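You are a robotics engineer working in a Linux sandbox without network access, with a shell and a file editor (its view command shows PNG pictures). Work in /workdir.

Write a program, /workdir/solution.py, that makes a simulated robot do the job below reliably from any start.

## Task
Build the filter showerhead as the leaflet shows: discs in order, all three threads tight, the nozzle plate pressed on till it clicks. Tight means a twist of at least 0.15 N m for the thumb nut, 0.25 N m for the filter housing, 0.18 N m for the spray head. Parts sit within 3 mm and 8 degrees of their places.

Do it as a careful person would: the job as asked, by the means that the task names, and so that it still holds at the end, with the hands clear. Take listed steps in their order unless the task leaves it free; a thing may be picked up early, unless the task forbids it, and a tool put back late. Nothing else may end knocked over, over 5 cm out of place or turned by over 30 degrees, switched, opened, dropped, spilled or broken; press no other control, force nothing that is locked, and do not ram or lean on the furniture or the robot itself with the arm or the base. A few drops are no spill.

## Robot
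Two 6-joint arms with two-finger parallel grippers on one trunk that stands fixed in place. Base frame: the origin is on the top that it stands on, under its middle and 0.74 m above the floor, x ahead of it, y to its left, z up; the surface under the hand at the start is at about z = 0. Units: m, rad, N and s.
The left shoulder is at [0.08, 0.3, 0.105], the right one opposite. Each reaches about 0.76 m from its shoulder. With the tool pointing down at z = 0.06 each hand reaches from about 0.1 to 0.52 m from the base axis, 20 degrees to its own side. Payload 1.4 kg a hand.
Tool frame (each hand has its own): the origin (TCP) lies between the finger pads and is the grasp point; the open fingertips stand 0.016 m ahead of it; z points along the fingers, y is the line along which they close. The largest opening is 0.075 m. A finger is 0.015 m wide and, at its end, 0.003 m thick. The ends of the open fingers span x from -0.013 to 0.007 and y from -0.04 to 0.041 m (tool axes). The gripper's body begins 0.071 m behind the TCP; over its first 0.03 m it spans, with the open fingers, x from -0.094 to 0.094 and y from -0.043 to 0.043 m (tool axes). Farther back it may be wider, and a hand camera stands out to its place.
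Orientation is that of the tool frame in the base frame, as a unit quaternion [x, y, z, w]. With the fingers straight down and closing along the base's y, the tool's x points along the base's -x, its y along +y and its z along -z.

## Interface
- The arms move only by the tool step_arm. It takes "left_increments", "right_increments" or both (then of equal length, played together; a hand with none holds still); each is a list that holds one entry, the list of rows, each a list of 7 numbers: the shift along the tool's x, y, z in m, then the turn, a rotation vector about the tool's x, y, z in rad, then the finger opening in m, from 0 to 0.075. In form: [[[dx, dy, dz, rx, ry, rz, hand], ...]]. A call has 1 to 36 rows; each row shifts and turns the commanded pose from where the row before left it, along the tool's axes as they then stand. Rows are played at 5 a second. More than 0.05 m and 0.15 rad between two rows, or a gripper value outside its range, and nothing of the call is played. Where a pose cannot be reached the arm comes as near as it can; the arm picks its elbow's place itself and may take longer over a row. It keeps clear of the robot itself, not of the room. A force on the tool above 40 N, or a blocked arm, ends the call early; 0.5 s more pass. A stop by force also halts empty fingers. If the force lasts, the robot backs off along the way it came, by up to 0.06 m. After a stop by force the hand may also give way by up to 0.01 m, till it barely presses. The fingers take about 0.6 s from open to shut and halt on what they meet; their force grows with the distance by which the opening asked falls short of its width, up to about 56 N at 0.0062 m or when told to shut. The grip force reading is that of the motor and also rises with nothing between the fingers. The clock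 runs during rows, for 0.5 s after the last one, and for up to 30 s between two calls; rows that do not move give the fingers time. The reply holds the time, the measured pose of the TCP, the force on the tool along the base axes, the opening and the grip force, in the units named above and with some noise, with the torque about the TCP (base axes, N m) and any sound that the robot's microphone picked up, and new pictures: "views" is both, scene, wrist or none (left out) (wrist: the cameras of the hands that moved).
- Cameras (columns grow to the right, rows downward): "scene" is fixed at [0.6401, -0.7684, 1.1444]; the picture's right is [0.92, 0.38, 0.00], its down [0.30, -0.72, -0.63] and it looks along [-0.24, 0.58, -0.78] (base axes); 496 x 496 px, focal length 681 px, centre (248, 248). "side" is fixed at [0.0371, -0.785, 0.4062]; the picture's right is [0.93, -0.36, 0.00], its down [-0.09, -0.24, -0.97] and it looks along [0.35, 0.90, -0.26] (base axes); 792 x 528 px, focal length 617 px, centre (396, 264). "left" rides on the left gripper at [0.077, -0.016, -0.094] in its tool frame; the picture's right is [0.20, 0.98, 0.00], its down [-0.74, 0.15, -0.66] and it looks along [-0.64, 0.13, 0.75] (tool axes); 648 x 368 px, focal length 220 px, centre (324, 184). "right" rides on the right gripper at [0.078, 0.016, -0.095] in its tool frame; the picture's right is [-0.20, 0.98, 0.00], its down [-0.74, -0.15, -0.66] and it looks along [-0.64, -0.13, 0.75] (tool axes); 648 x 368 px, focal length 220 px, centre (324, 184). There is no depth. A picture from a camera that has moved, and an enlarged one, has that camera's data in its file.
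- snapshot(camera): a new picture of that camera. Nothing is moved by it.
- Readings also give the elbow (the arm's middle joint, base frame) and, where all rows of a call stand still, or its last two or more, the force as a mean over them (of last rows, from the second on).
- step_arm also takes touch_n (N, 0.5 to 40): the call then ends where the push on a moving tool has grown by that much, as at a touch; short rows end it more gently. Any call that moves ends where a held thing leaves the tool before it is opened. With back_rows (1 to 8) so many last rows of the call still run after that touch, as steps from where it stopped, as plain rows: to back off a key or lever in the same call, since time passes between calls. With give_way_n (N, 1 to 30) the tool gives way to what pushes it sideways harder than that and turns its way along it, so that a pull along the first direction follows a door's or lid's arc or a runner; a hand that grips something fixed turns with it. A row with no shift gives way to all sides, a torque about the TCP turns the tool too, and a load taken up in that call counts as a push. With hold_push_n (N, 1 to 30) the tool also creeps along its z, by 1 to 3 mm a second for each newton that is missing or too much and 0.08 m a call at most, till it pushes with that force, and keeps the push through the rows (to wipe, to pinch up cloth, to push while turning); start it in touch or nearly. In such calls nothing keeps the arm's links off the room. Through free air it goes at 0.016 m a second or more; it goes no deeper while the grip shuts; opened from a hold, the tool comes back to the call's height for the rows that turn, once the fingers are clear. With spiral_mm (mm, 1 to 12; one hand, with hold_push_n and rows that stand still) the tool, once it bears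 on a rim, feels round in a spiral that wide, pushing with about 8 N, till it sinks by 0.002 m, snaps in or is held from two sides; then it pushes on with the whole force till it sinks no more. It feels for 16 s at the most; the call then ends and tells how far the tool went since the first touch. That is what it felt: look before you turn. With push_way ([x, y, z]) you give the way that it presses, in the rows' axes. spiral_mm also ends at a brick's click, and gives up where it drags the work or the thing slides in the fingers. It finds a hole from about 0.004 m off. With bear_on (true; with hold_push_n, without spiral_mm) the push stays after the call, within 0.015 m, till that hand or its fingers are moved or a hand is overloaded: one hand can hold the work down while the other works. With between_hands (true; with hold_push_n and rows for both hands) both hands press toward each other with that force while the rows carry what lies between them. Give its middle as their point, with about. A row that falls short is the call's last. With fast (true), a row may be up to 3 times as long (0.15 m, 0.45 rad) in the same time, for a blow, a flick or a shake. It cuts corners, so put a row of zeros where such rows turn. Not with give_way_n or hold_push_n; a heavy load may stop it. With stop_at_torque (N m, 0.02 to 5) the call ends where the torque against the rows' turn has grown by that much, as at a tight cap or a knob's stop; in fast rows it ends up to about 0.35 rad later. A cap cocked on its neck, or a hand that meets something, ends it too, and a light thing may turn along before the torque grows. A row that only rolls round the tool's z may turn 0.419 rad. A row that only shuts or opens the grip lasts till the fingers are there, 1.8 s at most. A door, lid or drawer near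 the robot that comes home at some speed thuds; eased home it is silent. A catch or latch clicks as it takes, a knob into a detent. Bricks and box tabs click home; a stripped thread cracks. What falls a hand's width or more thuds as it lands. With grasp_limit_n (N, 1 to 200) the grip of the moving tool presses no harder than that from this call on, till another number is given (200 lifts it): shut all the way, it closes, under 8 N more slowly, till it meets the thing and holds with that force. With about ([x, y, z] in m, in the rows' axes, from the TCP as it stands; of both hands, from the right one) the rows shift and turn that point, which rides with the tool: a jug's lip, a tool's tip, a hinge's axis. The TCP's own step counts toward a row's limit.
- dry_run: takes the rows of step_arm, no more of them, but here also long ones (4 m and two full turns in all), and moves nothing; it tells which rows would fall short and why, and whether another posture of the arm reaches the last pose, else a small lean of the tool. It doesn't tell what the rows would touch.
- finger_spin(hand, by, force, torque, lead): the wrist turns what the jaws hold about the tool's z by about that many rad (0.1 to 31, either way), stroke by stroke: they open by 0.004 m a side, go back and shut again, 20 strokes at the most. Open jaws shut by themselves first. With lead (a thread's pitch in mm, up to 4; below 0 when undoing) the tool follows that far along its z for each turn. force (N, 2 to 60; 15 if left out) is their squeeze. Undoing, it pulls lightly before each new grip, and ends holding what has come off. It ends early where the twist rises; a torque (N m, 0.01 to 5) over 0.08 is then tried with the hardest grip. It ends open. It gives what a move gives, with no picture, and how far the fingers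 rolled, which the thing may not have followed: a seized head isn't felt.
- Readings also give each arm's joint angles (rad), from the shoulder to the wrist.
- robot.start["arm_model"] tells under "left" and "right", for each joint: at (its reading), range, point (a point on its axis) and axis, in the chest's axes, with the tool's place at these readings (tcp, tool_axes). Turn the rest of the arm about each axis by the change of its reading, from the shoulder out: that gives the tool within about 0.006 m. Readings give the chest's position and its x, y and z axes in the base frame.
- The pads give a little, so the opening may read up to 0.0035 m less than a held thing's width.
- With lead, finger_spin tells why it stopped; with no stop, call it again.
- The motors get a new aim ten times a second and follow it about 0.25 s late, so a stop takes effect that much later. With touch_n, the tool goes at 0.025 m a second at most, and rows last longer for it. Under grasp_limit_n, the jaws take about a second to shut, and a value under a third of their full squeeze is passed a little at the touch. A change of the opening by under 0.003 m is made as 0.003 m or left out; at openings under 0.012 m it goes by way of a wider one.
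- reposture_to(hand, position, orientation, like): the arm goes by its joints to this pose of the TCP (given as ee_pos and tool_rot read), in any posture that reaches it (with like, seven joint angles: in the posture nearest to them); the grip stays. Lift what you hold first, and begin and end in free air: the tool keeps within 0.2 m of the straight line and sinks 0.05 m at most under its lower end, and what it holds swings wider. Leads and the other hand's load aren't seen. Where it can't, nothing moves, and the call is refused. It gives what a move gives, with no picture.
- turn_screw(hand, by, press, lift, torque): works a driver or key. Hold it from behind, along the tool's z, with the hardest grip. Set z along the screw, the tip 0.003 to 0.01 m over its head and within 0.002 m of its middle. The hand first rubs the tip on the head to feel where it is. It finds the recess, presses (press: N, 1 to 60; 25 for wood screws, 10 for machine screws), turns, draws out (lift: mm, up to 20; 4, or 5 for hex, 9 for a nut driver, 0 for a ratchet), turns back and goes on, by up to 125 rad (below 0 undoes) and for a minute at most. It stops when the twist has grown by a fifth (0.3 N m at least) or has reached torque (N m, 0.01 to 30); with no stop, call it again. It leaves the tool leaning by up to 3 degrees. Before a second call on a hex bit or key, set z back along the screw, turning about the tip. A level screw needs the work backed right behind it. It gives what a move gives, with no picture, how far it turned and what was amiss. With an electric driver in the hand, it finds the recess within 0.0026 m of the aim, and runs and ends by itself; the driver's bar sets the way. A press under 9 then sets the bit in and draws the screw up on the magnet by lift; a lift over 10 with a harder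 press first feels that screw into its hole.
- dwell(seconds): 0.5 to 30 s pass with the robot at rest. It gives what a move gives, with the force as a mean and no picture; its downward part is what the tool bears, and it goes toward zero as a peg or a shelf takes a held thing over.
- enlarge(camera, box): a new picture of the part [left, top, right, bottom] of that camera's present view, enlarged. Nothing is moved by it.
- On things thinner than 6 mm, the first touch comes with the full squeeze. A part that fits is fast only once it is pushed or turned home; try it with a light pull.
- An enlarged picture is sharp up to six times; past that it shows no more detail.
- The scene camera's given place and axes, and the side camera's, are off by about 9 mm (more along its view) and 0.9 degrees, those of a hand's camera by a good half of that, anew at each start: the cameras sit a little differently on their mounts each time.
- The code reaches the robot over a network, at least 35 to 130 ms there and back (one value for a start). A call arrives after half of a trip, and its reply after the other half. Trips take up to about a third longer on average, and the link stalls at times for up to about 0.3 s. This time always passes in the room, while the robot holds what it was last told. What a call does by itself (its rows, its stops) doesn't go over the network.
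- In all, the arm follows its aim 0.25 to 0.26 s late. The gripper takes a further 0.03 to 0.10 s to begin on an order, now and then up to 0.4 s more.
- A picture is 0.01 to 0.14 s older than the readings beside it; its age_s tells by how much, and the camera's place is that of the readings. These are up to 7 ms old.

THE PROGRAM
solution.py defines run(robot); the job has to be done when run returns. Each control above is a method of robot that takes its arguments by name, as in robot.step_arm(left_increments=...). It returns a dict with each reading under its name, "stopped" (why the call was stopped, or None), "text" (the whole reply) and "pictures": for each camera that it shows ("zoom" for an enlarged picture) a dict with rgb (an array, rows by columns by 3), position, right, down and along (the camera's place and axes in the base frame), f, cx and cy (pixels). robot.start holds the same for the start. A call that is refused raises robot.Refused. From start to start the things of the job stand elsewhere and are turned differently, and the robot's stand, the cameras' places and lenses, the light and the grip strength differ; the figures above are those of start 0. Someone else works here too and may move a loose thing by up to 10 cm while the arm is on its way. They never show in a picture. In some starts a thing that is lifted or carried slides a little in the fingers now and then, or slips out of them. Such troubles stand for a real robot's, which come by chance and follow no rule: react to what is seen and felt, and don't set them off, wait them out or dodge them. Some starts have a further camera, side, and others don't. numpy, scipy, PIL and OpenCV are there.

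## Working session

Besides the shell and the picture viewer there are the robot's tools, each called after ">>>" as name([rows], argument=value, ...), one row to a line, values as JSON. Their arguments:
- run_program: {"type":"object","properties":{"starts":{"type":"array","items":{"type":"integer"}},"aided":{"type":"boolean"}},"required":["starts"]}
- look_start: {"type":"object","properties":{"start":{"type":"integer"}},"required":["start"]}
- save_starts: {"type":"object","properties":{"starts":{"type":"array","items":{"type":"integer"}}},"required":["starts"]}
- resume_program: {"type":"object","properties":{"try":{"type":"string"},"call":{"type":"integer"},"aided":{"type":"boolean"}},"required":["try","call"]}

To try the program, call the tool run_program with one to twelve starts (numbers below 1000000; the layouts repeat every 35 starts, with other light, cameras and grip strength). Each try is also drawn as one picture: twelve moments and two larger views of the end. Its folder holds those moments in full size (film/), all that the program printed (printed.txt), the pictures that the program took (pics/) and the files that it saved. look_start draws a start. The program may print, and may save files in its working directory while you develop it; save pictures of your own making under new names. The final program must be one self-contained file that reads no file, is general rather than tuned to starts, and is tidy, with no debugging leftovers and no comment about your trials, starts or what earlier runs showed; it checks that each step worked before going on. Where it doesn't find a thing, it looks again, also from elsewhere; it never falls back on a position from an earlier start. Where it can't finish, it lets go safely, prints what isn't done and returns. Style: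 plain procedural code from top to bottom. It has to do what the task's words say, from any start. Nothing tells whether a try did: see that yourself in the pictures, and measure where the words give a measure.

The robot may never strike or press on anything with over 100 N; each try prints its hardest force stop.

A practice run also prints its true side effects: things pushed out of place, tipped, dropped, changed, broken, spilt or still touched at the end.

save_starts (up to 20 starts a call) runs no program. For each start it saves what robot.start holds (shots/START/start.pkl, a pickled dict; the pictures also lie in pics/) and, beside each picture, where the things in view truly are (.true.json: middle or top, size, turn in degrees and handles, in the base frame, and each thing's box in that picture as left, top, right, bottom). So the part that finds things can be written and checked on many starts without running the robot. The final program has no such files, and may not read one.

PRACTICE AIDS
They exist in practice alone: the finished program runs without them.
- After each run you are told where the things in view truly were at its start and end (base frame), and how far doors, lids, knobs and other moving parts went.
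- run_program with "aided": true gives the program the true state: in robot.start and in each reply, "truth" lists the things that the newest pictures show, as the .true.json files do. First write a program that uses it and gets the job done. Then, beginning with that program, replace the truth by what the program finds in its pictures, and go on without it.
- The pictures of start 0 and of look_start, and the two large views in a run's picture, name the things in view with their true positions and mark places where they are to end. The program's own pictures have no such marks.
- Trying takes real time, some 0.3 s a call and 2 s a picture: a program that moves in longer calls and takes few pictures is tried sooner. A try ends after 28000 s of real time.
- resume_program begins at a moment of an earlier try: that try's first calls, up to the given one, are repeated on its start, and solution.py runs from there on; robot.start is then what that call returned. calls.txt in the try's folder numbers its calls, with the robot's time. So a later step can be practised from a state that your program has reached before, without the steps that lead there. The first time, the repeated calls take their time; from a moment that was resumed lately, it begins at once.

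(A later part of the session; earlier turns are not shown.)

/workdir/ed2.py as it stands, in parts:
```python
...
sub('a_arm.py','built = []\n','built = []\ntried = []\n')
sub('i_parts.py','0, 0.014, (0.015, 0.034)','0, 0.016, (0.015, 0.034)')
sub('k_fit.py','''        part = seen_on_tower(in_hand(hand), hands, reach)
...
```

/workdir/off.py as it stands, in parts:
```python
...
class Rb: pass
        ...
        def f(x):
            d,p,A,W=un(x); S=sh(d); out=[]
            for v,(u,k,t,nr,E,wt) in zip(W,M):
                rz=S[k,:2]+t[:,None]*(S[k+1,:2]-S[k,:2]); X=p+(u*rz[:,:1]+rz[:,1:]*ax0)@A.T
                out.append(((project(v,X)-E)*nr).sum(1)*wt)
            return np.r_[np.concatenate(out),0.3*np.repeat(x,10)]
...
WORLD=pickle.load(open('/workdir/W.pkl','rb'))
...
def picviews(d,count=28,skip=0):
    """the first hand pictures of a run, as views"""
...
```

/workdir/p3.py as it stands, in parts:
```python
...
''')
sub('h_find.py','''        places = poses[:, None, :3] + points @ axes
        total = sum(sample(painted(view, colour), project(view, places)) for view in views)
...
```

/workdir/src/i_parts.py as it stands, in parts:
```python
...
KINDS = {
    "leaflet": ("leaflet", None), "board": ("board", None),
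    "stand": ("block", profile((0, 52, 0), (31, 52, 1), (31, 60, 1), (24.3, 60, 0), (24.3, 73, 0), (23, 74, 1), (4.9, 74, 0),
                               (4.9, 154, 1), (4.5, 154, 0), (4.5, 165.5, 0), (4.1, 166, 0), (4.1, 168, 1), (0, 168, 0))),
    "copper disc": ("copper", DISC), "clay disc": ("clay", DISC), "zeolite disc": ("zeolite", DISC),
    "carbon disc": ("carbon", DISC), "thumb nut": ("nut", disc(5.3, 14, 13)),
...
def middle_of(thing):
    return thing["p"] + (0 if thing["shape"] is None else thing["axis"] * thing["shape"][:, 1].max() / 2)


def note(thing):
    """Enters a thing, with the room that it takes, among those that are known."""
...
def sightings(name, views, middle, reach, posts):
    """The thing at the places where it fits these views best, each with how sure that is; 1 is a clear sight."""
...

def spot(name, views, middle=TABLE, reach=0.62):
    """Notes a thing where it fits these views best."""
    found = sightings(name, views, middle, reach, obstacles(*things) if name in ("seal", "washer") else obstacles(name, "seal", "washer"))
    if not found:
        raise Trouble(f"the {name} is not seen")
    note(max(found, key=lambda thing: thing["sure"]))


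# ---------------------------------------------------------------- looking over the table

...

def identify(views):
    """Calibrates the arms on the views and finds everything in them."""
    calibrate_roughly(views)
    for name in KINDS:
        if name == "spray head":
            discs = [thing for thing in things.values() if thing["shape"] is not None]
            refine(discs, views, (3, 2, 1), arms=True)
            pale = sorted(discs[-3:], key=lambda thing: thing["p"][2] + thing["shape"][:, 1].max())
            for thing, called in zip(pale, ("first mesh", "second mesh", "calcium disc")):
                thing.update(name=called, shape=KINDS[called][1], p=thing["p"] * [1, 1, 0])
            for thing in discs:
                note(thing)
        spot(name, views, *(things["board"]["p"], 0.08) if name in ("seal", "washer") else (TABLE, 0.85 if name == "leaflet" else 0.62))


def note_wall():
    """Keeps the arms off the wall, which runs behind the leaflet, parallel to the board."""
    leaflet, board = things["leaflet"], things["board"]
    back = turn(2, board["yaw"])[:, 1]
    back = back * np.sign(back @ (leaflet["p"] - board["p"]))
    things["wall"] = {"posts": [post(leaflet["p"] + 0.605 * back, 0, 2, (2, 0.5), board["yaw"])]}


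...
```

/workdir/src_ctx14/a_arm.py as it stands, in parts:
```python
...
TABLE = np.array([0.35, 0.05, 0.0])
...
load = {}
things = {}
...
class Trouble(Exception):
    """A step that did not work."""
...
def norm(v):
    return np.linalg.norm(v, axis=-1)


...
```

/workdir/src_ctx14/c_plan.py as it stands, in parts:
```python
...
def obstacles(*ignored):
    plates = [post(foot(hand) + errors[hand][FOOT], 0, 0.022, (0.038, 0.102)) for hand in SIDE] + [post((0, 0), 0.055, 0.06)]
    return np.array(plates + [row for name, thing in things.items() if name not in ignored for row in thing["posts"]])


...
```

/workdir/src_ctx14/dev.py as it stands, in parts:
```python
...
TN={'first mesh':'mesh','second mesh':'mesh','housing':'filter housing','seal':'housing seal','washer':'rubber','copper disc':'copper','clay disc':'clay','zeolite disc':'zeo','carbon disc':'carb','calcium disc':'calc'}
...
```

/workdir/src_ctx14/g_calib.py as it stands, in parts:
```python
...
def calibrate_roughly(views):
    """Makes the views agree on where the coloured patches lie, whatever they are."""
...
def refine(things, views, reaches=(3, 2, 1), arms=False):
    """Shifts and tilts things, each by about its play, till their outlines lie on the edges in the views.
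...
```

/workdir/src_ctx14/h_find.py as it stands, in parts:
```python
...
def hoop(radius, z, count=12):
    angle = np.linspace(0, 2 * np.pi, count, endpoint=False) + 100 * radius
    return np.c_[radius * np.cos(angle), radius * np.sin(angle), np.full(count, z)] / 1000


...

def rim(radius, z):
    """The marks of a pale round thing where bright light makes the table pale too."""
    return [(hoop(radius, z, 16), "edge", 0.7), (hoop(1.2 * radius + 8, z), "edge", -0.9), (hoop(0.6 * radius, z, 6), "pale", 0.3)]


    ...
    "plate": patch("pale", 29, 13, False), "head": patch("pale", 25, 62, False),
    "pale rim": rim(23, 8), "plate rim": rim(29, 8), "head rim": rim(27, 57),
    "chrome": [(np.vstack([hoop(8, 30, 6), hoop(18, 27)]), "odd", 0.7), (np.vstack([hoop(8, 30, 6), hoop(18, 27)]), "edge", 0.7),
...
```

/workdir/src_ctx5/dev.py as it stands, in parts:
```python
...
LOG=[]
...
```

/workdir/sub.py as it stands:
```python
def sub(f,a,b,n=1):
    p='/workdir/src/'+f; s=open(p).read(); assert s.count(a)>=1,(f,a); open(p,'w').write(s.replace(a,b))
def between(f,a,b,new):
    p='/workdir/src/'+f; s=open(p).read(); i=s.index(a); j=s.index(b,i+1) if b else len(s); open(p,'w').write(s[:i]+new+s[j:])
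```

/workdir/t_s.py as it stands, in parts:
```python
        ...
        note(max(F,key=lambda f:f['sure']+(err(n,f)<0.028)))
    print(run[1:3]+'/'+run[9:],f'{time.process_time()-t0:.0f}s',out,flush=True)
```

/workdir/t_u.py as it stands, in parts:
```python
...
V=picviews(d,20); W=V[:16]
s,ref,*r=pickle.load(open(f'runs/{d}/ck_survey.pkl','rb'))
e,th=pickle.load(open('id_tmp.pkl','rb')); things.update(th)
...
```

View /workdir/m.png

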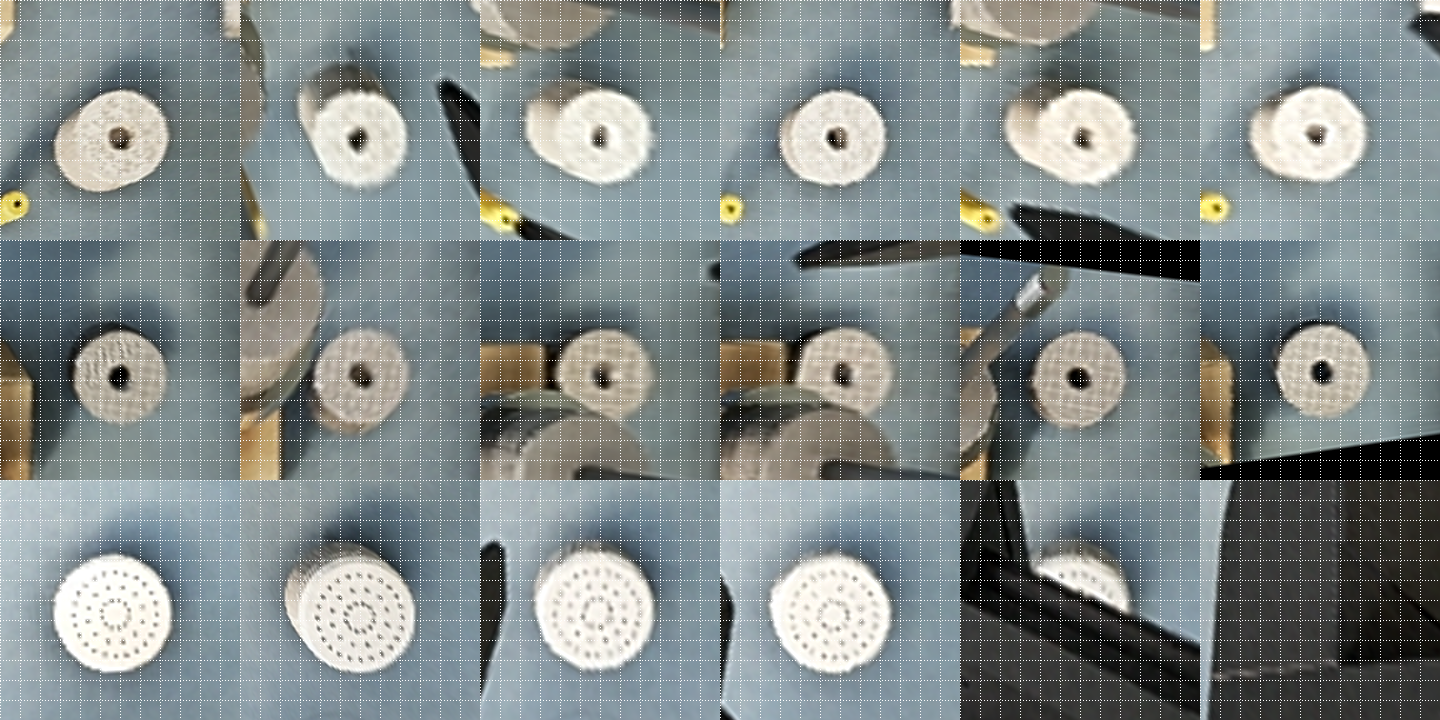

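```bash
cd /workdir && cp -r src src_ctx15 && cat sub.py && ls -d runs/07[2-9]_* runs/08* | tr '\n' ' ' && for d in runs/07[2789]_* runs/08*; do echo -n "$(ls $d/pics 2>/dev/null | wc -l) "; done; df -h . | tail -1; cat src/d_see.py src/e_match.py
```

```text
def sub(f,a,b,n=1):
    p='/workdir/src/'+f; s=open(p).read(); assert s.count(a)>=1,(f,a); open(p,'w').write(s.replace(a,b))
def between(f,a,b,new):
    p='/workdir/src/'+f; s=open(p).read(); i=s.index(a); j=s.index(b,i+1) if b else len(s); open(p,'w').write(s[:i]+new+s[j:])
runs/072_start43 runs/072_start45 runs/072_start48 runs/072_start55 runs/072_start59 runs/072_start68 runs/073_start45 runs/074_start55 runs/075_start17 runs/076_start68 runs/077_start44 runs/077_start45 runs/077_start46 runs/077_start47 runs/077_start48 runs/077_start59 runs/078_start14 runs/078_start16 runs/078_start17 runs/078_start18 runs/078_start22 runs/078_start29 runs/079_start15 runs/079_start19 runs/079_start21 runs/079_start23 runs/079_start25 runs/079_start26 runs/080_start27 runs/080_start28 runs/080_start30 runs/080_start31 runs/080_start32 runs/080_start34 runs/081_start1029 runs/081_start1031 runs/081_start1035 runs/081_start1037 runs/081_start1038 runs/081_start1040 runs/082_start1018 runs/082_start1022 runs/082_start1024 runs/082_start1026 runs/082_start1028 runs/082_start1039 runs/083_start1017 runs/083_start1018 runs/083_start1019 runs/083_start1025 runs/083_start1039 runs/083_start1048 308 180 238 552 686 174 338 246 324 312 148 208 88 336 286 278 332 270 248 252 252 510 308 278 260 240 236 266 874 258 320 238 296 266 326 270 144 308 328 280 272 200 380 296 272 252 252 320 /dev/vda        252G   12G   70G  15% /


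# ---------------------------------------------------------------- pictures

def camera_axes(picture):
    return Rotation.from_matrix(np.array([picture["right"], picture["down"], picture["along"]]).T).as_matrix()


def camera_at(hand, p, axes, e=None):
    """The place and axes of a hand's camera for a tool pose."""
    e = errors[hand] if e is None else e
    offset, mounted = state["mount"][hand]
    return p + axes @ (offset + e[MOUNT]), axes @ rot(e[SKEW]) @ mounted


def view_of(hand, picture):
    """A hand camera's picture, with the joint readings at which it was taken."""
    return placed({"hand": hand, "q": joints(hand), "gap": width(hand), "other": (joints(OTHER[hand]), width(OTHER[hand])),
                   "rgb": np.asarray(picture["rgb"]),
                   "f": picture["f"], "c": np.array([picture["cx"], picture["cy"]]) - 0.5})


def placed(view):
    """Sets where the camera really was, by the present knowledge of the arm."""
    view["p"], view["R"] = camera_at(view["hand"], *true_pose(view["hand"], view["q"]))
    return view


def project(view, points):
    local = (points - view["p"]) @ view["R"]
    return view["c"] + view["f"] * local[..., :2] / np.maximum(local[..., 2:], 1e-3)


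def rays(view, pixels):
    flat = (np.asarray(pixels) - view["c"]) / view["f"]
    return unit(np.concatenate([flat, np.ones(flat.shape[:-1] + (1,))], -1) @ view["R"].T)


def snapshot(hand):
    return view_of(hand, command("snapshot", camera=hand)["pictures"][hand])


def close_up(hand, point, radius):
    """An enlarged picture of what lies within a radius of a point."""
    f, size = state["lens"][hand]
    p, axes = camera_at(hand, *pose(hand))
    local = (point - p) @ axes
    depth = max(local[2], 0.03)
    half = np.clip(f * radius * norm(local) / depth ** 2, size[1] / 12, size[1] / 2) * size / size[1]
    corner = np.clip(size / 2 + f * local[:2] / depth - half, 0, size - 2 * half)
    box = [int(v) for v in (*corner, *(corner + 2 * half))]
    return view_of(hand, command("enlarge", camera=hand, box=box)["pictures"]["zoom"])


def begin(robot):
    """Takes in the robot's first readings."""
    state.update(robot=robot, reply=robot.start, mount={}, lens={})
    for hand in SIDE:
        errors[hand], opening[hand], load[hand] = USUAL.copy(), WIDE, ()
        aim[hand] = p, axes = forward(hand, joints(hand))
        picture = robot.start["pictures"][hand]
        state["mount"][hand] = (np.array(picture["position"]) - p) @ axes, axes.T @ camera_axes(picture)
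        state["lens"][hand] = picture["f"], np.array(np.shape(picture["rgb"])[1::-1])


# ---------------------------------------------------------------- matching outlines of round things

def frame(axis):
    """Axes whose z is the given one."""
    x = unit(np.cross([0, 1, 0] if abs(axis[1]) < 0.9 else [1, 0, 0], axis))
    return np.array([x, np.cross(axis, x), axis]).T


def hidden(shape, points, eye):
    """Which points the round body with this profile (radius, height) hides from the eye."""
    a, b = shape[:-1], shape[1:]
    way, far = unit(eye - points), norm(eye - points)[:, None]
    x, y, z, dx, dy, dz = (column[:, None] for column in (*points.T, *way.T))
    flat = np.abs(b[:, 1] - a[:, 1]) < 1e-6
    with np.errstate(all="ignore"):
        t = (a[flat, 1] - z) / dz
        r = np.hypot(x + t * dx, y + t * dy)
        covered = ((t > 0.0007) & (t < far) & ((r - a[flat, 0]) * (r - b[flat, 0]) < 0)).any(1)
        a, b = a[~flat], b[~flat]
        slope = (b[:, 0] - a[:, 0]) / (b[:, 1] - a[:, 1])
        r, dr = a[:, 0] - 2e-5 + slope * (z - a[:, 1]), slope * dz
        square, linear = dx * dx + dy * dy - dr * dr, x * dx + y * dy - r * dr
        root = np.sqrt(linear * linear - square * (x * x + y * y - r * r))
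        for t in ((root - linear) / square, (-root - linear) / square):
            covered |= ((t > 0.0007) & (t < far) & ((z + t * dz - a[:, 1]) * (z + t * dz - b[:, 1]) < 0)).any(1)
    return covered


def outline(shape, eye, gap):
    """Points on the visible rims and flanks of a round body, and the way the line runs at each."""
    points, ways = [], []
    for i, (r, z, sharp) in enumerate(shape):
        if r > 0:
            angle = np.linspace(0, 2 * np.pi, max(16, int(2 * np.pi * r / gap)), endpoint=False)
            out = eye[0] * np.cos(angle) + eye[1] * np.sin(angle) - r
            facing = [dz * out > dr * (eye[2] - z) for dr, dz, _ in np.diff(shape[max(i - 1, 0):i + 2], axis=0)]
            angle = angle[(facing[0] != facing[-1]) | (sharp > 0)]
            points.append(np.c_[r * np.cos(angle), r * np.sin(angle), 0 * angle + z])
            ways.append(np.c_[-np.sin(angle), np.cos(angle), 0 * angle])
    for (r0, z0, _), (r1, z1, _) in zip(shape, shape[1:]):
        cosine = (r0 + (r1 - r0) * (eye[2] - z0) / (z1 - z0)) / norm(eye[:2]) if z1 - z0 > 0.0012 else 1
        if abs(cosine) < 1:
            count = max(2, int((z1 - z0) / gap))
            for angle in np.arctan2(eye[1], eye[0]) + np.array([1, -1]) * np.arccos(cosine):
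                a, b = (np.array([r * np.cos(angle), r * np.sin(angle), z]) for r, z in ((r0, z0), (r1, z1)))
                points.append(a + (np.arange(count)[:, None] + 0.5) / count * (b - a))
                ways.append(np.tile(unit(b - a), (count, 1)))
    points, ways = np.vstack(points), np.vstack(ways)
    seen = ~hidden(shape, points, eye)
    return points[seen], ways[seen]


def inside(view, pixels, border=3):
    return ((pixels > border) & (pixels < np.array(view["rgb"].shape[1::-1]) - 1 - border)).all(-1)


def behind_robot(view, points, trim):
    """Which points the robot, made a little thinner, hides from a view."""
    if "robot" not in view:
        hand = view["hand"]
        own = np.column_stack(arm_balls(hand, view["q"], view["gap"]))[np.r_[:10, 10 + np.flatnonzero(hand_balls(hand, WIDE)[:, 2] > -0.09)]]
        view["robot"] = np.vstack([own, np.column_stack(arm_balls(OTHER[hand], *view["other"])), MAST * [1, 1, 1, 0.8],
                                   [(*foot(h)[:2], z, 0.04) for h in SIDE for z in (0.045, 0.105)]]) - [*view["p"], 0]
    middles, radii = view["robot"][:, :3], view["robot"][:, 3] - trim
    along = unit(points - view["p"]) @ middles.T
    return ((along > 0) & (along < norm(points - view["p"])[..., None]) & (norm(middles) ** 2 - along ** 2 < radii ** 2)).any(-1)


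def contour(view, thing):
    """The outline of a round thing, flattened along its dent if it has one: its points from its foot, and their normals in the picture."""
    shape, p, axes, dent = thing["shape"], thing["p"], frame(thing["axis"]), thing.get("dent", np.zeros(3))
    eye = (view["p"] - p) @ axes
    if not inside(view, project(view, p + shape[:, 1:2] * thing["axis"]), -view["f"] * 0.04 / norm(eye)).any():
        return np.zeros((0, 3)), np.zeros((0, 2))
    points, ways = np.array(outline(shape, eye, max(2.5 * norm(eye) / view["f"], 0.0006))) @ axes.T @ (np.eye(3) - np.outer(unit(dent), dent))
    pixels = project(view, p + points)
    along = unit(project(view, p + points + 1e-4 * ways) - pixels)
    seen = inside(view, pixels) & ~behind_robot(view, p + points, 0.001) & (points @ thing["axis"] > thing.get("from", -1))
    if "tower" in view:
        seen &= ~hidden(view["tower"]["shape"], p + points - view["tower"]["p"], view["p"] - view["tower"]["p"])
    return points[seen], np.c_[along[:, 1], -along[:, 0]][seen]


def sample(image, pixels, how=cv2.INTER_LINEAR):
    grid = np.clip(pixels, -9, 9999).reshape(-1, pixels.shape[-2], 2).astype(np.float32)
    values = cv2.remap(image, grid, None, how, borderMode=cv2.BORDER_REPLICATE)
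    return values.reshape(pixels.shape[:-1] + image.shape[2:])


def soft(view):
    if "soft" not in view:
        view["soft"] = cv2.GaussianBlur(np.sqrt(view["rgb"].astype(np.float32) / 255), (0, 0), 0.7)
    return view["soft"]


def on_edges(view, pixels, normals, reach):
    """Shifts of up to so many pixels, and how well each lays an outline on edges that run its way."""
    if "grain" not in view:
        x, y = (cv2.Sobel(soft(view), -1, k, 1 - k) / 8 for k in (1, 0))
        view["grain"] = np.dstack([(x * x - y * y).sum(-1), (2 * x * y).sum(-1)]) / ((x * x + y * y).sum(-1, keepdims=True) + 1e-4)
    grain = cv2.GaussianBlur(view["grain"], (0, 0), reach / 22)
    shifts = np.stack(np.meshgrid(*[np.linspace(-reach, reach, 31)] * 2), -1).reshape(-1, 2)
    doubled = np.c_[normals[:, 0] ** 2 - normals[:, 1] ** 2, 2 * normals[:, 0] * normals[:, 1]]
    return shifts, np.einsum("snk,nk->s", sample(grain, shifts[:, None] + pixels), doubled) / (len(pixels) + 30)


def best_shift(view, pixels, normals, reach):
    shifts, scores = on_edges(view, pixels, normals, reach)
    return shifts[(scores * (1 - 0.25 * (norm(shifts) / reach) ** 2)).argmax()]


def slid(thing, views, reach):
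    """The thing moved, by up to a reach and less in height, to where its outline lies best on edges, with how well it does."""
    moves = reach * np.stack(np.meshgrid(*[np.linspace(-1, 1, 31)] * 2, np.linspace(-0.4, 0.4, 13)), -1).reshape(-1, 31, 3)
    total = -0.1 * abs(moves[..., 2]) / reach
    for view in views:
        points, normals = (rows[::2] for rows in contour(view, thing))
        if len(points) > 5:
            middle = thing["p"] + points.mean(0)
            pixels = view["f"] * reach / norm(middle - view["p"])
            scores = on_edges(view, project(view, thing["p"] + points), normals, pixels)[1].reshape(31, 31)
            total = total + sample(np.pad(scores, 1).astype(np.float32), 16 + 15 * (project(view, middle + moves) - project(view, middle)) / pixels)
    return dict(thing, p=thing["p"] + moves.reshape(-1, 3)[total.argmax()], sure=total.max())


def edges(view, pixels, normals, reach):
    """The clearest edge near each pixel along its normal, and how much to trust it."""
    steps = np.arange(-reach - 1, reach + 1.01, 0.5)
    across = pixels[:, None] + steps[:, None] * normals[:, None]
    along = np.c_[-normals[:, 1], normals[:, 0]][:, None]
    strip = sum(sample(soft(view), across + k * along, cv2.INTER_CUBIC) for k in (-1.5, 0, 1.5)) / 3
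    slope = norm(np.gradient(strip, 0.5, axis=1))
    peaks = (slope[:, 1:-1] >= slope[:, :-2]) & (slope[:, 1:-1] > slope[:, 2:])
    best = (peaks * np.sqrt(slope[:, 1:-1]) * np.exp(-0.5 * (steps[1:-1] / reach) ** 2)).argmax(1) + 1
    a, b, c = (slope[np.arange(len(pixels)), best + k] for k in (-1, 0, 1))
    offset = np.where(peaks.any(1), steps[best] + 0.25 * (a - c) / np.minimum(a - 2 * b + c, -1e-9), 0)
    return pixels + offset[:, None] * normals, peaks.any(1) * np.clip(b / 0.03, 0, 1)
```

```bash
cd /workdir && cat > ed.py <<'E'
from sub import *
between('i_parts.py','def spot(','# ---------------------------------------------------------------- looking over','''def spot(name, views, middle, reach, least=-1):
    """Notes a thing where it fits these views best, if that is at least so sure."""
    found = sightings(name, views, middle, reach, obstacles(*things) if name in ("seal", "washer") else obstacles(name, "seal", "washer"))
    if not found:
        raise Trouble(f"the {name} is not seen")
    best = max(found, key=lambda thing: thing["sure"])
    if best["sure"] > least:
        note(best)


''')
between('i_parts.py','def identify(','def note_wall','''def identify(views):
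    """Calibrates the arms on the views and finds everything in them, the plainest things first; the pale discs differ in height."""
    calibrate_roughly(views)
    spot("leaflet", views, TABLE, 0.85)
    for least in (0.9, 0.7, -1):
        for name in [name for name in KINDS if name not in (*things, "seal", "washer")]:
            spot(name, views, TABLE, 0.62, least)
        standing = [thing for thing in things.values() if thing["shape"] is not None and thing["name"] != "housing"]
        if len(standing) > 3:
            refine(standing, views, (3, 2, 1), arms=True)
    names = ("first mesh", "second mesh", "calcium disc")
    for name, thing in zip(names, sorted([things[name] for name in names], key=lambda thing: thing["p"][2] + thing["shape"][:, 1].max())):
        note(dict(thing, name=name, shape=KINDS[name][1], p=thing["p"] * [1, 1, 0]))
    for name in ("seal", "washer"):
        spot(name, views, things["board"]["p"], 0.08)


''')
sub('h_find.py','''def rim(radius, z):
    """The marks of a pale round thing where bright light makes the table pale too."""
    return [(hoop(radius, z, 16), "edge", 0.7), (hoop(1.2 * radius + 8, z), "edge", -0.9), (hoop(0.6 * radius, z, 6), "pale", 0.3)]
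''','''def rim(radius, z, hole=True):
    """The marks of a pale round thing where bright light makes the table pale too."""
    return [(hoop(radius, z, 16), "edge", 0.7), (hoop(1.2 * radius + 8, z), "edge", -0.9), (hoop(0.6 * radius, z, 6), "pale", 0.3),
            (hoop(1.5, z, 3), "thin", 0.4 if hole else -0.4), (hoop(0.6 * radius, z, 6), "thin", -0.4 * hole)]
''')
sub('h_find.py','"pale rim": rim(23, 8), "plate rim": rim(29, 8), "head rim": rim(27, 57),','"pale rim": rim(23, 8), "plate rim": rim(29, 8, False), "head rim": rim(27, 57, False),')
E
python ed.py && cat > t_v.py <<'E'
# offline: identify on recorded survey views, against the truth
from off import *
import off,time
off.say=lambda *a: None
orig=off.sightings; LOG={}
def sightings2(name,views,middle,reach,posts):
    F=orig(name,views,middle,reach,posts); LOG.setdefault(name,[]).append([dict(f) for f in F]); return F
off.sightings=sightings2
for d in sys.argv[1:]:
    d=d.split('/')[-1]; LOG.clear(); t0=time.process_time()
    try: V=picviews(d,16); ref=pickle.load(open(f'runs/{d}/ck_survey.pkl','rb'))[5]
    except Exception as e: print(d,'skip',repr(e)[:60]); continue
    T=WORLD[int(d.split('start')[1])%35]
    try: identify(V)
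    except Trouble as e: print(d,e); continue
    def err(n,t,loose=True):
        key=('mesh','calc') if KINDS[n][0]=='pale' and loose else 'mesh' if 'mesh' in n else TN.get(n,n)
        return min([norm((np.array(x['centre'])-middle_of(t))[:2]) for x in T if x['name'].startswith(key)] or [norm((middle_of(ref[n])-middle_of(t))[:2])])
    out=''
    for n in KINDS:
        if n=='leaflet': continue
        F=LOG[n][-1]; good=max([f['sure'] for f in F if err(n,f)<0.03],default=0); bad=max([f['sure'] for f in F if err(n,f)>=0.03],default=0)
        if err(n,things[n],False)>0.03: out+=f' WRONG[{n} {err(n,things[n],False)*1000:.0f}]'
        if good-bad<0.2 or good<0.7: out+=f' {n[:6]}#{len(LOG[n])} {good:.2f}/{bad:.2f}'
    print(d[1:3]+'/'+d[9:],f'{time.process_time()-t0:.0f}s',out,flush=True)
E
L=($(ls -d runs/083* runs/082* runs/081* runs/080* runs/079* runs/078* runs/077* runs/072* | sort -r)); A=(); B=(); for i in ${!L[@]}; do if ((i%2)); then A+=(${L[$i]}); else B+=(${L[$i]}); fi; done
OMP_NUM_THREADS=1 OPENBLAS_NUM_THREADS=1 nohup python t_v.py ${A[@]} > a.txt 2>&1 &
OMP_NUM_THREADS=1 OPENBLAS_NUM_THREADS=1 nohup python t_v.py ${B[@]} > b.txt 2>&1 &
sleep 5; sed -n 120,136p runs/083_start1048/calls.txt | cut -c1-220; sed -n 1,32p runs/083_start1048/log.txt; cat src/b_move.py src/c_plan.py
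```

```text
120 278.4 s step_arm
121 279.8 s step_arm
122 281.4 s step_arm
123 283.4 s step_arm
124 284.7 s step_arm
125 286.1 s step_arm
126 287.5 s step_arm
127 287.5 s enlarge
128 291.0 s step_arm
129 291.8 s reposture_to
130 292.6 s reposture_to
131 293.6 s step_arm
132 295.9 s step_arm
133 296.6 s reposture_to
134 297.4 s reposture_to
135 298.2 s reposture_to
136 304.0 s step_arm
firm [np.float64(2.4), np.float64(3.7)]
firm [np.float64(2.7), np.float64(3.9)]
stand left [0.75 0.77 0.74]
stand right [0.68 0.64 0.67]
leaf:113 boar:84 stan:98 copp:94 clay:96 zeol:96 carb:99 thum:101 firs:114 seco:101 calc:101 spra:91 nozz:90 flow:107 hous:99 seal:108 wash:86 wall:0
== checkpoint survey call 66 t 158.8 cpu 97 MB 528 wall 24147
seal left 0.23 shift (inf,)
  take [48. -6.] [239.  35.  16.] [-0.01  0.01  1.  ]
  look 69 seal 0.61 [-0.2  1.4  1.1] [-0.01  0.    1.  ]
  look 71 seal 0.74 [-0.3 -0.3  0.2] [ 0. -0.  1.]
  at [0.3 0.1 0.4]
  grip n78 F [-0.6  0.6  1. ] w 0.0045 g 11.9
  tower 84 left 0.48 [ 1.4  0.7 83. ] [2.3 8.1] [-0.7  0.6  0.2]
  tower 85 right 0.45 [ 1.5  0.8 83.1] [2.7 8.1] [-1.5  1.3  0.3]
  off [1.4 0.7 1. ] [2.6 7.9]
  sunk [ 0.  -0.  82.1] n87 F [-1.9 -0.9  1.2] w 0.0045 g 12.1
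  ring 95 l -18 0.93 high 10.7 [-0.5 -0.2] [-6.  7.]
  ring 101 l 36 0.95 high 10.8 [-0.6 -0.5] [-6.  7.]
  combed 70.6 far 23.9 top 75.0 shift 0 [0.9 1.5]
  pushed 9 [70.2, 69.4, 69.0] n121 F [-3.1 -1.6 14.4] w 0.0511 g 56.9
  ring 127 l 36 0.94 high 9.5 [-1.3 -0.6] [-2.  7.]
STOP 128 stopped in row 7 (left hand): the force on the tool passed its limit at 44 N (the readings are from after the stop); the commanded pose is now the mea
STOP 132 stopped in row 9 (left hand): the force on the tool passed its limit at 47 N (the readings are from after the stop); the commanded pose is now the mea
  ring 139 l 12 0.92 high 16.0 [-1.   1.5] [-3. 15.]
  hooked 14.7 19.6 76.4 n160 F [-4.7  2.8  4.1] w 0.0511 g 0.1
  ring 165 l 12 0.94 high 15.3 [-0.6  1.2] [-2. 15.]
  ring 172 l 6 0.93 high 15.3 [-0.8  1.1] [-2. 15.]
  combed 65.4 far 21.6 top 79.0 shift 0.001 [0.  0.6]
  pushed 9 [63.7, 63.6, 62.5] n228 F [ 4.6 -1.5  3. ] w 0.0511 g 0.0
  ring 233 l 6 0.92 high 16.2 [-1.   1.8] [-2. 15.]
  ring 240 l 6 0.92 high 16.2 [-1.   1.7] [-2. 16.]
  hooked 14.4 20.3 76.2 n263 F [-5.9  4.1  6. ] w 0.0509 g 0.1


# ---------------------------------------------------------------- moving

def command(name, **arguments):
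    reply = getattr(state["robot"], name)(**arguments)
    if "left_ee_pos" in reply:
        state["reply"] = reply
    return reply


def rows_to(hand, p, axes, least=1):
    """Rows that take the commanded pose to this one, rounded as the robot rounds them."""
    p0, axes0 = aim[hand]
    count = max(least, int(norm(p - p0) / 0.048) + 1, int(norm(rotvec(axes0.T @ axes)) / 0.145) + 1)
    rows = []
    for left in range(count, 0, -1):
        shift, spin = np.round((p - p0) @ axes0 / left, 4), np.round(rotvec(axes0.T @ axes) / left, 4)
        p0, axes0 = p0 + axes0 @ shift, axes0 @ rot(spin)
        rows.append([*shift.tolist(), *spin.tolist(), opening[hand]])
    aim[hand] = p0, axes0
    return rows


def still(hand, count):
    return [[0.0] * 6 + [opening[hand]]] * count


def rebase(hand):
    """Makes the commanded pose the measured one, so that it is known again."""
    aim[hand] = forward(hand, joints(hand))
    try:
        command("reposture_to", hand=hand, position=reading(hand, "ee_pos").tolist(),
                orientation=reading(hand, "tool_rot").tolist(), like=reading(hand, "joint angles").tolist())
    except state["robot"].Refused:
        pass


def send(hand, rows, **options):
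    """Plays rows and tells whether they ran to their end."""
    for first in range(0, len(rows), 36):
        reply = command("step_arm", **{f"{hand}_increments": [rows[first:first + 36]]}, **options)
        if reply["stopped"] or "out of reach" in reply["text"] or "commanded pose" in reply["text"]:
            for each in SIDE:
                rebase(each)
            if len(load[hand]) and "left the tool" in reply["text"]:
                held["gone"] = True
                raise Trouble(f"the {held['name']} slipped out of the fingers")
            return False
    return True


def follow(hand, path, rest=0, push=0.0, **options):
    """Goes through these joint readings, one row each, leading every joint by its lag and bearing down with a push in N."""
    path = np.vstack([joints(hand), path])
    lead, rows = inverse(hand, *aim[hand]) - path[0], []
    for before, q, force in zip(path, path[1:], np.broadcast_to(push, len(path) - 1)):
        lead = np.clip(lead + 4 * (q - before), -LAG, LAG)
        rows += rows_to(hand, *forward(hand, q + lead - force * jacobian(hand, q)[:, 2] / STIFF))
    return send(hand, rows + still(hand, rest), **options)


def settle(hand, p, axes, tolerance=0.0005, tries=10):
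    """Nudges the joints through their friction till the tool is at this pose; the last bit is left to the wrist."""
    goal, weights = joints_for(hand, p, axes), np.array([1, 1, 0.4])
    if norm(p - pose(hand)[0]) > 0.004 or np.abs(goal - joints(hand)).max() > 0.04:
        glide(hand, p, axes, 0.004)
    for count in range(tries):
        q, (at, turned) = joints(hand), pose(hand)
        off, askew, allowed = (p - at) * weights, norm(rotvec(turned.T @ axes)), tolerance * (1 + count / tries)
        if norm(off) < allowed and askew < 0.02:
            return True
        wrist = jacobian(hand, q)[3:5, :3] * weights
        trim = np.linalg.lstsq(wrist.T, off, rcond=None)[0]
        miss = np.r_[0, 0, 0, trim, 0] if norm(off - trim @ wrist) < 0.8 * allowed and askew + norm(trim) < 0.02 else goal - q
        way = np.sign(miss) * (abs(miss) > 0.0007)
        lead = way * (np.maximum(way * (inverse(hand, *aim[hand]) - q), 0.7 * LAG) + abs(miss))
        if not send(hand, rows_to(hand, *forward(hand, q + np.clip(lead, -0.04, 0.04)), 3) + still(hand, 1)):
            break
    return False


def line(start, end, step):
    """Tool poses at even steps along a straight line."""
    spin = rotvec(start[1].T @ end[1])
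    count = int(max(norm(end[0] - start[0]) / step, norm(spin) / (5 * step))) + 1
    part = np.arange(1, count + 1)[:, None] / count
    return start[0] + part * (end[0] - start[0]), start[1] @ rot(part * spin)


def glide(hand, p, axes, step=0.012, **options):
    """Moves the tool along a straight line."""
    return follow(hand, joints_for(hand, *line(pose(hand), (p, axes), step)), **options)


def sink(hand, p, axes, depth=0.012):
    """Lowers the tool to a pose or onto what holds it up; over the last depth, each short move makes up for the one before."""
    left = np.clip(pose(hand)[0][2] - p[2] - 0.002, 0, depth)
    out = unit((p - foot(hand)) * [1, 1, 0])
    across = np.cross(UP, out)
    free, gaps = glide(hand, p + left * UP, axes, 0.003), []
    while free:
        off = p - pose(hand)[0]
        gaps.append(-off[2])
        if gaps[-1] < 0.0006 or (len(gaps) > 8 and gaps[-9] - gaps[-1] < 0.0015):
            break
        step = np.clip(min(left, gaps[-1]), 0.0008, 0.0015)
        left = min(left, gaps[-1]) - step
        shift = 0.6 * (off @ out) * out + (abs(off @ across) > 0.0005) * (off @ across) * across - step * UP
        free = send(hand, rows_to(hand, aim[hand][0] + shift, aim[hand][1]))
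    state["gaps"] = np.round(np.array(gaps) * 1000, 1)  # dev


def fingers(hand, to, force=200, step=1.0):
    """Opens or shuts the fingers, by steps of at least the given size if there is one."""
    gaps = np.linspace(width(hand), to, int(abs(to - width(hand)) / step) + 1)[1:-1]
    opening[hand] = round(float(to), 4)
    send(hand, [[0.0] * 6 + [round(gap, 4)] for gap in gaps.tolist()] + still(hand, 2), grasp_limit_n=force)


# ---------------------------------------------------------------- keeping clear of things

def hand_balls(hand, gap):
    """Balls (x, y, z, radius) that cover the fingers, the gripper and its camera, in tool axes."""
    balls = []
    for s in (1, -1):
        for z, xs, out, radius in ((0.011, (0.002, -0.008), 0.0, 0.005), (-0.005, (0.001, -0.018), 0.004, 0.007),
                                   (-0.025, (-0.002, -0.02, -0.035), 0.008, 0.01),
                                   (-0.048, (-0.005, -0.03, -0.055, -0.078, -0.095), 0.011, 0.014)):
            balls += [(x, s * (gap / 2 + out), z, radius) for x in xs]
        balls += [(0.002, s * (gap / 2 + out), z, radius) for out, z, radius in ((0.003, 0.002, 0.006), (0.006, -0.014, 0.008), (0.013, -0.036, 0.01), (0.019, -0.05, 0.011), (0.01, -0.064, 0.011))]
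    balls += [(x, y, -0.076, 0.019) for x in (-0.012, -0.047, -0.083) for y in (-0.027, 0, 0.027)]
    balls += [(-0.044, 0, z, 0.036) for z in (-0.1, -0.135, -0.17)]
    balls += [(x, -0.14 * SIDE[hand] * (x + 0.044), -0.105, radius)
              for x, radius in ((0, 0.013), (0.025, 0.013), (0.05, 0.013), (0.085, 0.016))]
    return np.array(balls)


def arm_balls(hand, q, gap, carried=()):
    """Middles and radii of balls that cover an arm (the first ten), its hand and what it carries."""
    points, frames = chain(hand, true_joints(hand, q, errors[hand]))
    knee = points[2] + frames[2] @ [-0.06, 0, 0.03]
    arm = [points[1] + part * (points[2] - points[1]) for part in (0.3, 0.55, 0.8, 1)]
    arm += [knee + part * (points[3] - knee) for part in (0, 0.25, 0.5, 0.75, 1)]
    arm.append(points[4] + frames[3] @ [-0.06, 0, 0])
    balls = np.vstack([hand_balls(hand, gap), *carried])
    middles = np.concatenate([np.stack(arm, -2), points[6][..., None, :] + balls[:, :3] @ np.swapaxes(frames[5], -1, -2)], -2)
    return foot(hand) + errors[hand][FOOT] + (middles - foot(hand)) @ rot(errors[hand][LEAN]).T, np.r_[[0.045] * 9, 0.04, balls[:, 3]]


def post(p, radius, top, half=(0, 0), yaw=0.0):
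    """An obstacle: a rectangle on the table, widened by a radius, up to a height."""
    return p[0], p[1], radius, top, *half, np.cos(yaw), np.sin(yaw)


def beside(points, posts):
    """How far points lie beside each post, seen from above."""
    x, y = points[..., None, 0] - posts[:, 0], points[..., None, 1] - posts[:, 1]
    along, across = abs(x * posts[:, 6] + y * posts[:, 7]) - posts[:, 4], abs(y * posts[:, 6] - x * posts[:, 7]) - posts[:, 5]
    return np.hypot(np.maximum(along, 0), np.maximum(across, 0)) + np.minimum(np.maximum(along, across), 0) - posts[:, 2]


def obstacles(*ignored):
    plates = [post(foot(hand) + errors[hand][FOOT], 0, 0.022, (0.038, 0.102)) for hand in SIDE] + [post((0, 0), 0.055, 0.06)]
    return np.array(plates + [row for name, thing in things.items() if name not in ignored for row in thing["posts"]])


def rooms(hand, q, posts, gap, carried=(), floor=0.0):
    """The room between each ball of an arm and the floor, the posts and the robot; the fingertips may reach the floor."""
    middles, radii = arm_balls(hand, q, gap, carried)
    across = beside(middles, posts)
    above = middles[..., None, 2] - posts[:, 3]
    room = np.where((across > 0) & (above > 0), np.hypot(across, above), np.maximum(across, above)).min(-1)
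    room = np.minimum(room, middles[..., 2] - floor + 0.01 * (radii < 0.009))
    others, sizes = arm_balls(OTHER[hand], joints(OTHER[hand]), opening[OTHER[hand]], load[OTHER[hand]])
    fixed = np.vstack([np.c_[others, sizes + 0.012], MAST, [(*foot(OTHER[hand])[:2], z, 0.07) for z in (0.02, 0.09)]])
    room = np.minimum(room, (cdist(middles.reshape(-1, 3), fixed[:, :3]) - fixed[:, 3]).min(-1).reshape(room.shape))
    own = np.concatenate([middles[..., :3, :], np.broadcast_to(foot(hand) - [[0, 0, 0.08], [0, 0, 0.01]], q.shape[:-1] + (2, 3))], -2)
    room[..., 10:] = np.minimum(room[..., 10:], norm(middles[..., 10:, None, :] - own[..., None, :, :]).min(-1) - 0.06)
    return room - radii, radii < 0.009


def clearance(hand, q, posts, floor=0.0):
    return rooms(hand, q, posts, opening[hand], load[hand], floor)[0].min(-1)


def awkwardness(hand, p, axes, posts, gap):
    """How near joint ends and obstacles come along runs of tool poses: 0 if far, over 3 if very near, infinite if they are met."""
    q = joints_for(hand, p, np.broadcast_to(axes, p.shape + (3,)))
    ease = np.zeros(p.shape[:-2] + (3,))
    ease[..., 0] = slack(q).min(-1) / 0.25
    able = ease[..., 0] > 0.04
    if able.any():
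        room, tips = rooms(hand, q[able], posts, gap)
        ease[able, 1:] = np.c_[room[..., ~tips].min((-1, -2)) / 0.02, room[..., tips].min((-1, -2)) / 0.008 + 0.2]
    return np.where(ease.min(-1) > 0.04, (np.maximum(1 - ease, 0) ** 2).sum(-1) + 3 * (ease.min(-1) < 0.15), np.inf)


def route(a, b, room):
    """Joint postures from a to b with free straight moves between them; None if none is found."""
    ends = np.array([a, b])
    tight = room(ends) - 0.003

    def free(x, y):
        q = np.linspace(x, y, int(np.abs(y - x).max() / 0.04) + 3)
        need = np.minimum(0.025, (tight + 0.06 * np.abs(q[:, None] - ends).max(-1)).min(-1))
        return (room(q) > need).all()

    if free(a, b):
        return [a, b]
    dice, trees = np.random.RandomState(1), [[[a]], [[b]]]
    for count in range(900):
        tree, rest = trees[count % 2], trees[1 - count % 2]
        middle = a + (b - a) * dice.rand()
        wish = np.clip(middle + 0.4 * dice.rand() * (REST - middle) * [0, 1, 1, 1, 0, 0] + 0.4 * dice.randn(6), LOW + 0.08, HIGH - 0.08)
        branch = min(tree, key=lambda path: np.abs(path[-1] - wish).sum())
        q = branch[-1] + (wish - branch[-1]) * min(1, dice.choice([0.2, 0.6]) / np.abs(wish - branch[-1]).max())
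        if not free(branch[-1], q):
            continue
        tree.append(branch + [q])
        meeting = min(rest, key=lambda path: np.abs(path[-1] - q).sum())
        if free(meeting[-1], q):
            path = (tree[-1] + meeting[::-1])[::1 - 2 * (count % 2)]
            short, i = [a], 0
            while i < len(path) - 1:
                i = next(j for j in range(len(path) - 1, i, -1) if j == i + 1 or free(path[i], path[j]))
                short.append(path[i])
            return short
    return None


def travel(hand, q):
    """Takes an arm to a posture on a way that touches nothing."""
    for _ in range(3):
        if np.abs(joints(hand) - q).max() < 0.03 and abs(width(hand) - opening[hand]) * (not len(load[hand])) < 0.003:
            return
        posts = obstacles(*[held["name"]] if len(load[hand]) else [])
        corners = route(joints(hand), q, lambda x: clearance(hand, x, posts, 0.05))
        if corners is None:
            raise Trouble(f"no free way for the {hand} arm")
        path = []
        for a, b in zip(corners, corners[1:]):
            p, axes = forward(hand, np.linspace(a, b, 11))
            spin = norm(rotvec(np.swapaxes(axes[:-1], 1, 2) @ axes[1:])).max()
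            count = int(10 * max(norm(np.diff(p, axis=0)).max() / 0.038, spin / 0.12, np.abs(b - a).max() / 1.5)) + 1
            part = np.r_[0.4, np.arange(1, count), count - 0.4, count] / count if count > 1 else np.array([0.5, 1])
            path += list(a + part[:, None] * (b - a))
        if follow(hand, path, rest=1) and np.abs(joints(hand) - q).max() < 0.05:
            return
        rebase(hand)
    raise Trouble(f"the {hand} arm was stopped on its way")
```

```bash
cd /workdir && grep -n "STOP 128\|STOP 132" runs/083_start1048/log.txt | cut -c1-900; sed -n 32,60p runs/083_start1048/log.txt; cat src/dev.py; python tr.py 083:1048:101,127,139 plain=1 cols=3 scale=0.6; cat a.txt b.txt
```

```text
22:STOP 128 stopped in row 7 (left hand): the force on the tool passed its limit at 44 N (the readings are from after the stop); the commanded pose is now the mea
23:STOP 132 stopped in row 9 (left hand): the force on the tool passed its limit at 47 N (the readings are from after the stop); the commanded pose is now the mea
  hooked 14.4 20.3 76.2 n263 F [-5.9  4.1  6. ] w 0.0509 g 0.1
  ring 267 l 6 0.94 high 15.1 [-0.7  1.1] [-1. 15.]
  ring 273 l 6 0.93 high 15.1 [-0.7  1.1] [-1. 15.]
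  combed 68.9 far 21.7 top 78.8 shift 0 [0.5 0.4]
  pushed 9 [66.0, 64.9, 64.2] n318 F [ 2.1 -2.3  7.5] w 0.0511 g 0.0
  ring 322 l 6 0.94 high 14.2 [-0.5  1.2] [-1. 12.]
  ring 328 l 0 0.93 high 14.4 [-0.7  1.1] [-1. 12.]
  combed 76.7 far 22.2 top 78.3 shift 0.001 [0.8 0.6]
  pushed 9 [70.0, 68.8, 64.4] n350 F [ 1.7 -2.   7.6] w 0.0518 g 3.5
  ring 355 l 0 0.94 high 13.5 [-0.7  0.6] [ 0. 13.]
  ring 363 l -6 0.94 high 13.6 [-0.8  0.8] [-0. 13.]
  combed 77.5 far 22.6 top 77.5 shift -0.001 [0.7 0.7]
  pushed 12 [69.2, 66.5, 65.4, 61.4] n384 F [ 1.7 -1.5 11.1] w 0.0518 g 2.7
  ring 388 l -6 0.93 high 14.2 [-0.6  0.9] [ 1. 14.]
  ring 394 l -6 0.95 high 14.3 [-0.7  0.9] [ 1. 14.]
  combed 78.6 far 22.3 top 78.1 shift 0 [1.6 0.3]
  pushed 12 [68.2, 66.0, 65.1, 61.4] n410 F [ 1.  -1.3  9.4] w 0.0518 g 3.1
  ring 414 l -6 0.94 high 14.9 [-0.5  1.2] [ 1. 14.]
  ring 421 l -6 0.93 high 14.8 [-0.4  1.2] [ 1. 14.]
  combed 79.2 far 21.8 top 78.5 shift 0.001 [ 1.8 -0.1]
  pushed 12 [71.7, 71.3, 70.4, 69.3] n438 F [-4.9  3.9 18.4] w 0.0511 g 0.0
  ring 444 l -6 0.95 high 11.6 [-0.8  0.3] [ 4. 10.]
  ring 450 l -24 0.94 high 11.6 [-0.8  0.5] [ 4. 10.]
  combed 76.4 far 23.4 top 75.7 shift 0 [ 1.9 -0.3]
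  pushed 9 [70.2, 64.9, 61.6] n466 F [-0.4 -1.1  8.5] w 0.0515 g 0.4
  ring 471 l -24 0.95 high 0.1 [-1.   0.6] [0. 0.]
== checkpoint seal call 472 t 717.5 cpu 137 MB 528 wall 24575
first mesh left 0.01 shift (inf,)
  take [ 42. -36.] [404.  47.   0.] [0. 0. 1.]


# ---- development only
import pickle, time, os, resource
np.set_printoptions(precision=4,suppress=True,linewidth=200)
rad=np.radians
_command=command
def say(*a): open('log.txt','a').write(' '.join(str(x) for x in a)+'\n')
def command(name,**kw):
    r=_command(name,**kw); state['n']=state.get('n',0)+1
    if r.get('stopped'): say('STOP',state['n'],r['stopped'][:150])
    for l in r["text"].split("\n") if name!="dry_run" else []:
        if ('sound' in l or 'heard' in l or 'reach' in l or 'commanded' in l) and not l.startswith('stopped'): say('  TEXT',state['n'],l[:200])
    for t in r.get('truth',[]) or []: state.setdefault('truth',{})[t['name']]=t
    return r
SLIM=('hand','other','q','gap','f','c','rgb','p','R','tower','open')
def slim(v): return {k:x for k,x in v.items() if k in SLIM}
def checkpoint(tag):
    s={k:v for k,v in state.items() if k not in('robot','views')}
    for h in SIDE:
        if ('tips',h) in s: s['tips',h]=({k:x for k,x in state['tips',h][0].items() if k in('hand','q','gap','f','c')},state['tips',h][1])
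    s['reply']={k:v for k,v in state['reply'].items() if k!='pictures'}
    if 'views' in state and state.get('saved') is not state['views']:
        state['viewfile']=s['viewfile']=f'views_{state["n"]}.pkl'; pickle.dump([slim(v) for v in state['views']],open(s['viewfile'],'wb')); state['saved']=state['views']
    s.pop('saved',None)
    pickle.dump((s,errors,aim,opening,load,things,held,built),open(f'ck_{tag.replace(" ","_")}.pkl','wb')); say('== checkpoint',tag,'call',state['n'],'t',state['reply']['t'],'cpu',round(time.process_time()),'MB',resource.getrusage(resource.RUSAGE_SELF).ru_maxrss//1024,'wall',round(time.time())%100000)
def done_with(tag):
    if tag=='survey': say(' '.join(f"{n[:4]}:{t.get('sure',0)*100:.0f}" for n,t in things.items()))
    checkpoint(tag)
def restore(robot,path):
    s,*rest=pickle.load(open('/workdir/runs/'+path,'rb')); state.update(s,robot=robot)
    for a,b in zip((errors,aim,opening,load,things,held),rest): a.update(b)
    if len(rest)>6: built[:]=rest[6]; state['views']=pickle.load(open('/workdir/runs/'+os.path.dirname(path)+'/'+s['viewfile'],'rb'))
    if 'open' not in state['views'][0]:
        now=dict(things); things.update(pickle.load(open('/workdir/runs/'+os.path.dirname(path)+'/ck_survey.pkl','rb'))[5]); state['views']=[blanked(v) for v in state['views']]; things.update(now)
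def status(h):
    return f"n{state['n']} F {reading(h,'ft_force')} w {width(h)} g {reading(h,'grasp_force')}"
TN={'first mesh':'mesh','second mesh':'mesh','housing':'filter housing','seal':'housing seal','washer':'rubber','copper disc':'copper','clay disc':'clay','zeolite disc':'zeo','carbon disc':'carb','calcium disc':'calc'}
def trace(tag,view,objs,text,first=(),n=None):
    if n is None: say(' ',tag,state['n'],text)
    os.makedirs('views',exist_ok=True)
    pickle.dump(dict(slim(view),objs=objs,first=first,text=text,errors=dict(errors),cast=state.get(('cast',view['hand']))),open(f'views/{state["n"]:04d}_{"" if n is None else "%02d_"%n}{tag}.pkl','wb'))
def truth(name,h=None):
    if 'truth' not in state: return
    r=command('step_arm',left_increments=[still('left',1)],views='both')
    for t in r.get('truth',[]):
        if t['name'].startswith(TN.get(name,name)):
            say('  TRUE',name,np.round(np.array(t['centre'])*1000).astype(int),'tilt',t['tilt'],'yaw',t['yaw'],'size',t['size'])
def resume(robot,table):
    t=robot.start['t']; path=min(table,key=lambda k:abs(table[k]-t))
    restore(robot,path); state['reply']=robot.start
    for h in SIDE: opening[h]=round(width(h),4) if width(h)<0.07 else WIDE; load[h]=(); rebase(h)
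    say('resumed',path); return path
def show(*heads):
    print(''.join(l[:150] for l in open('log.txt') if l.strip().startswith(heads)))
3
```

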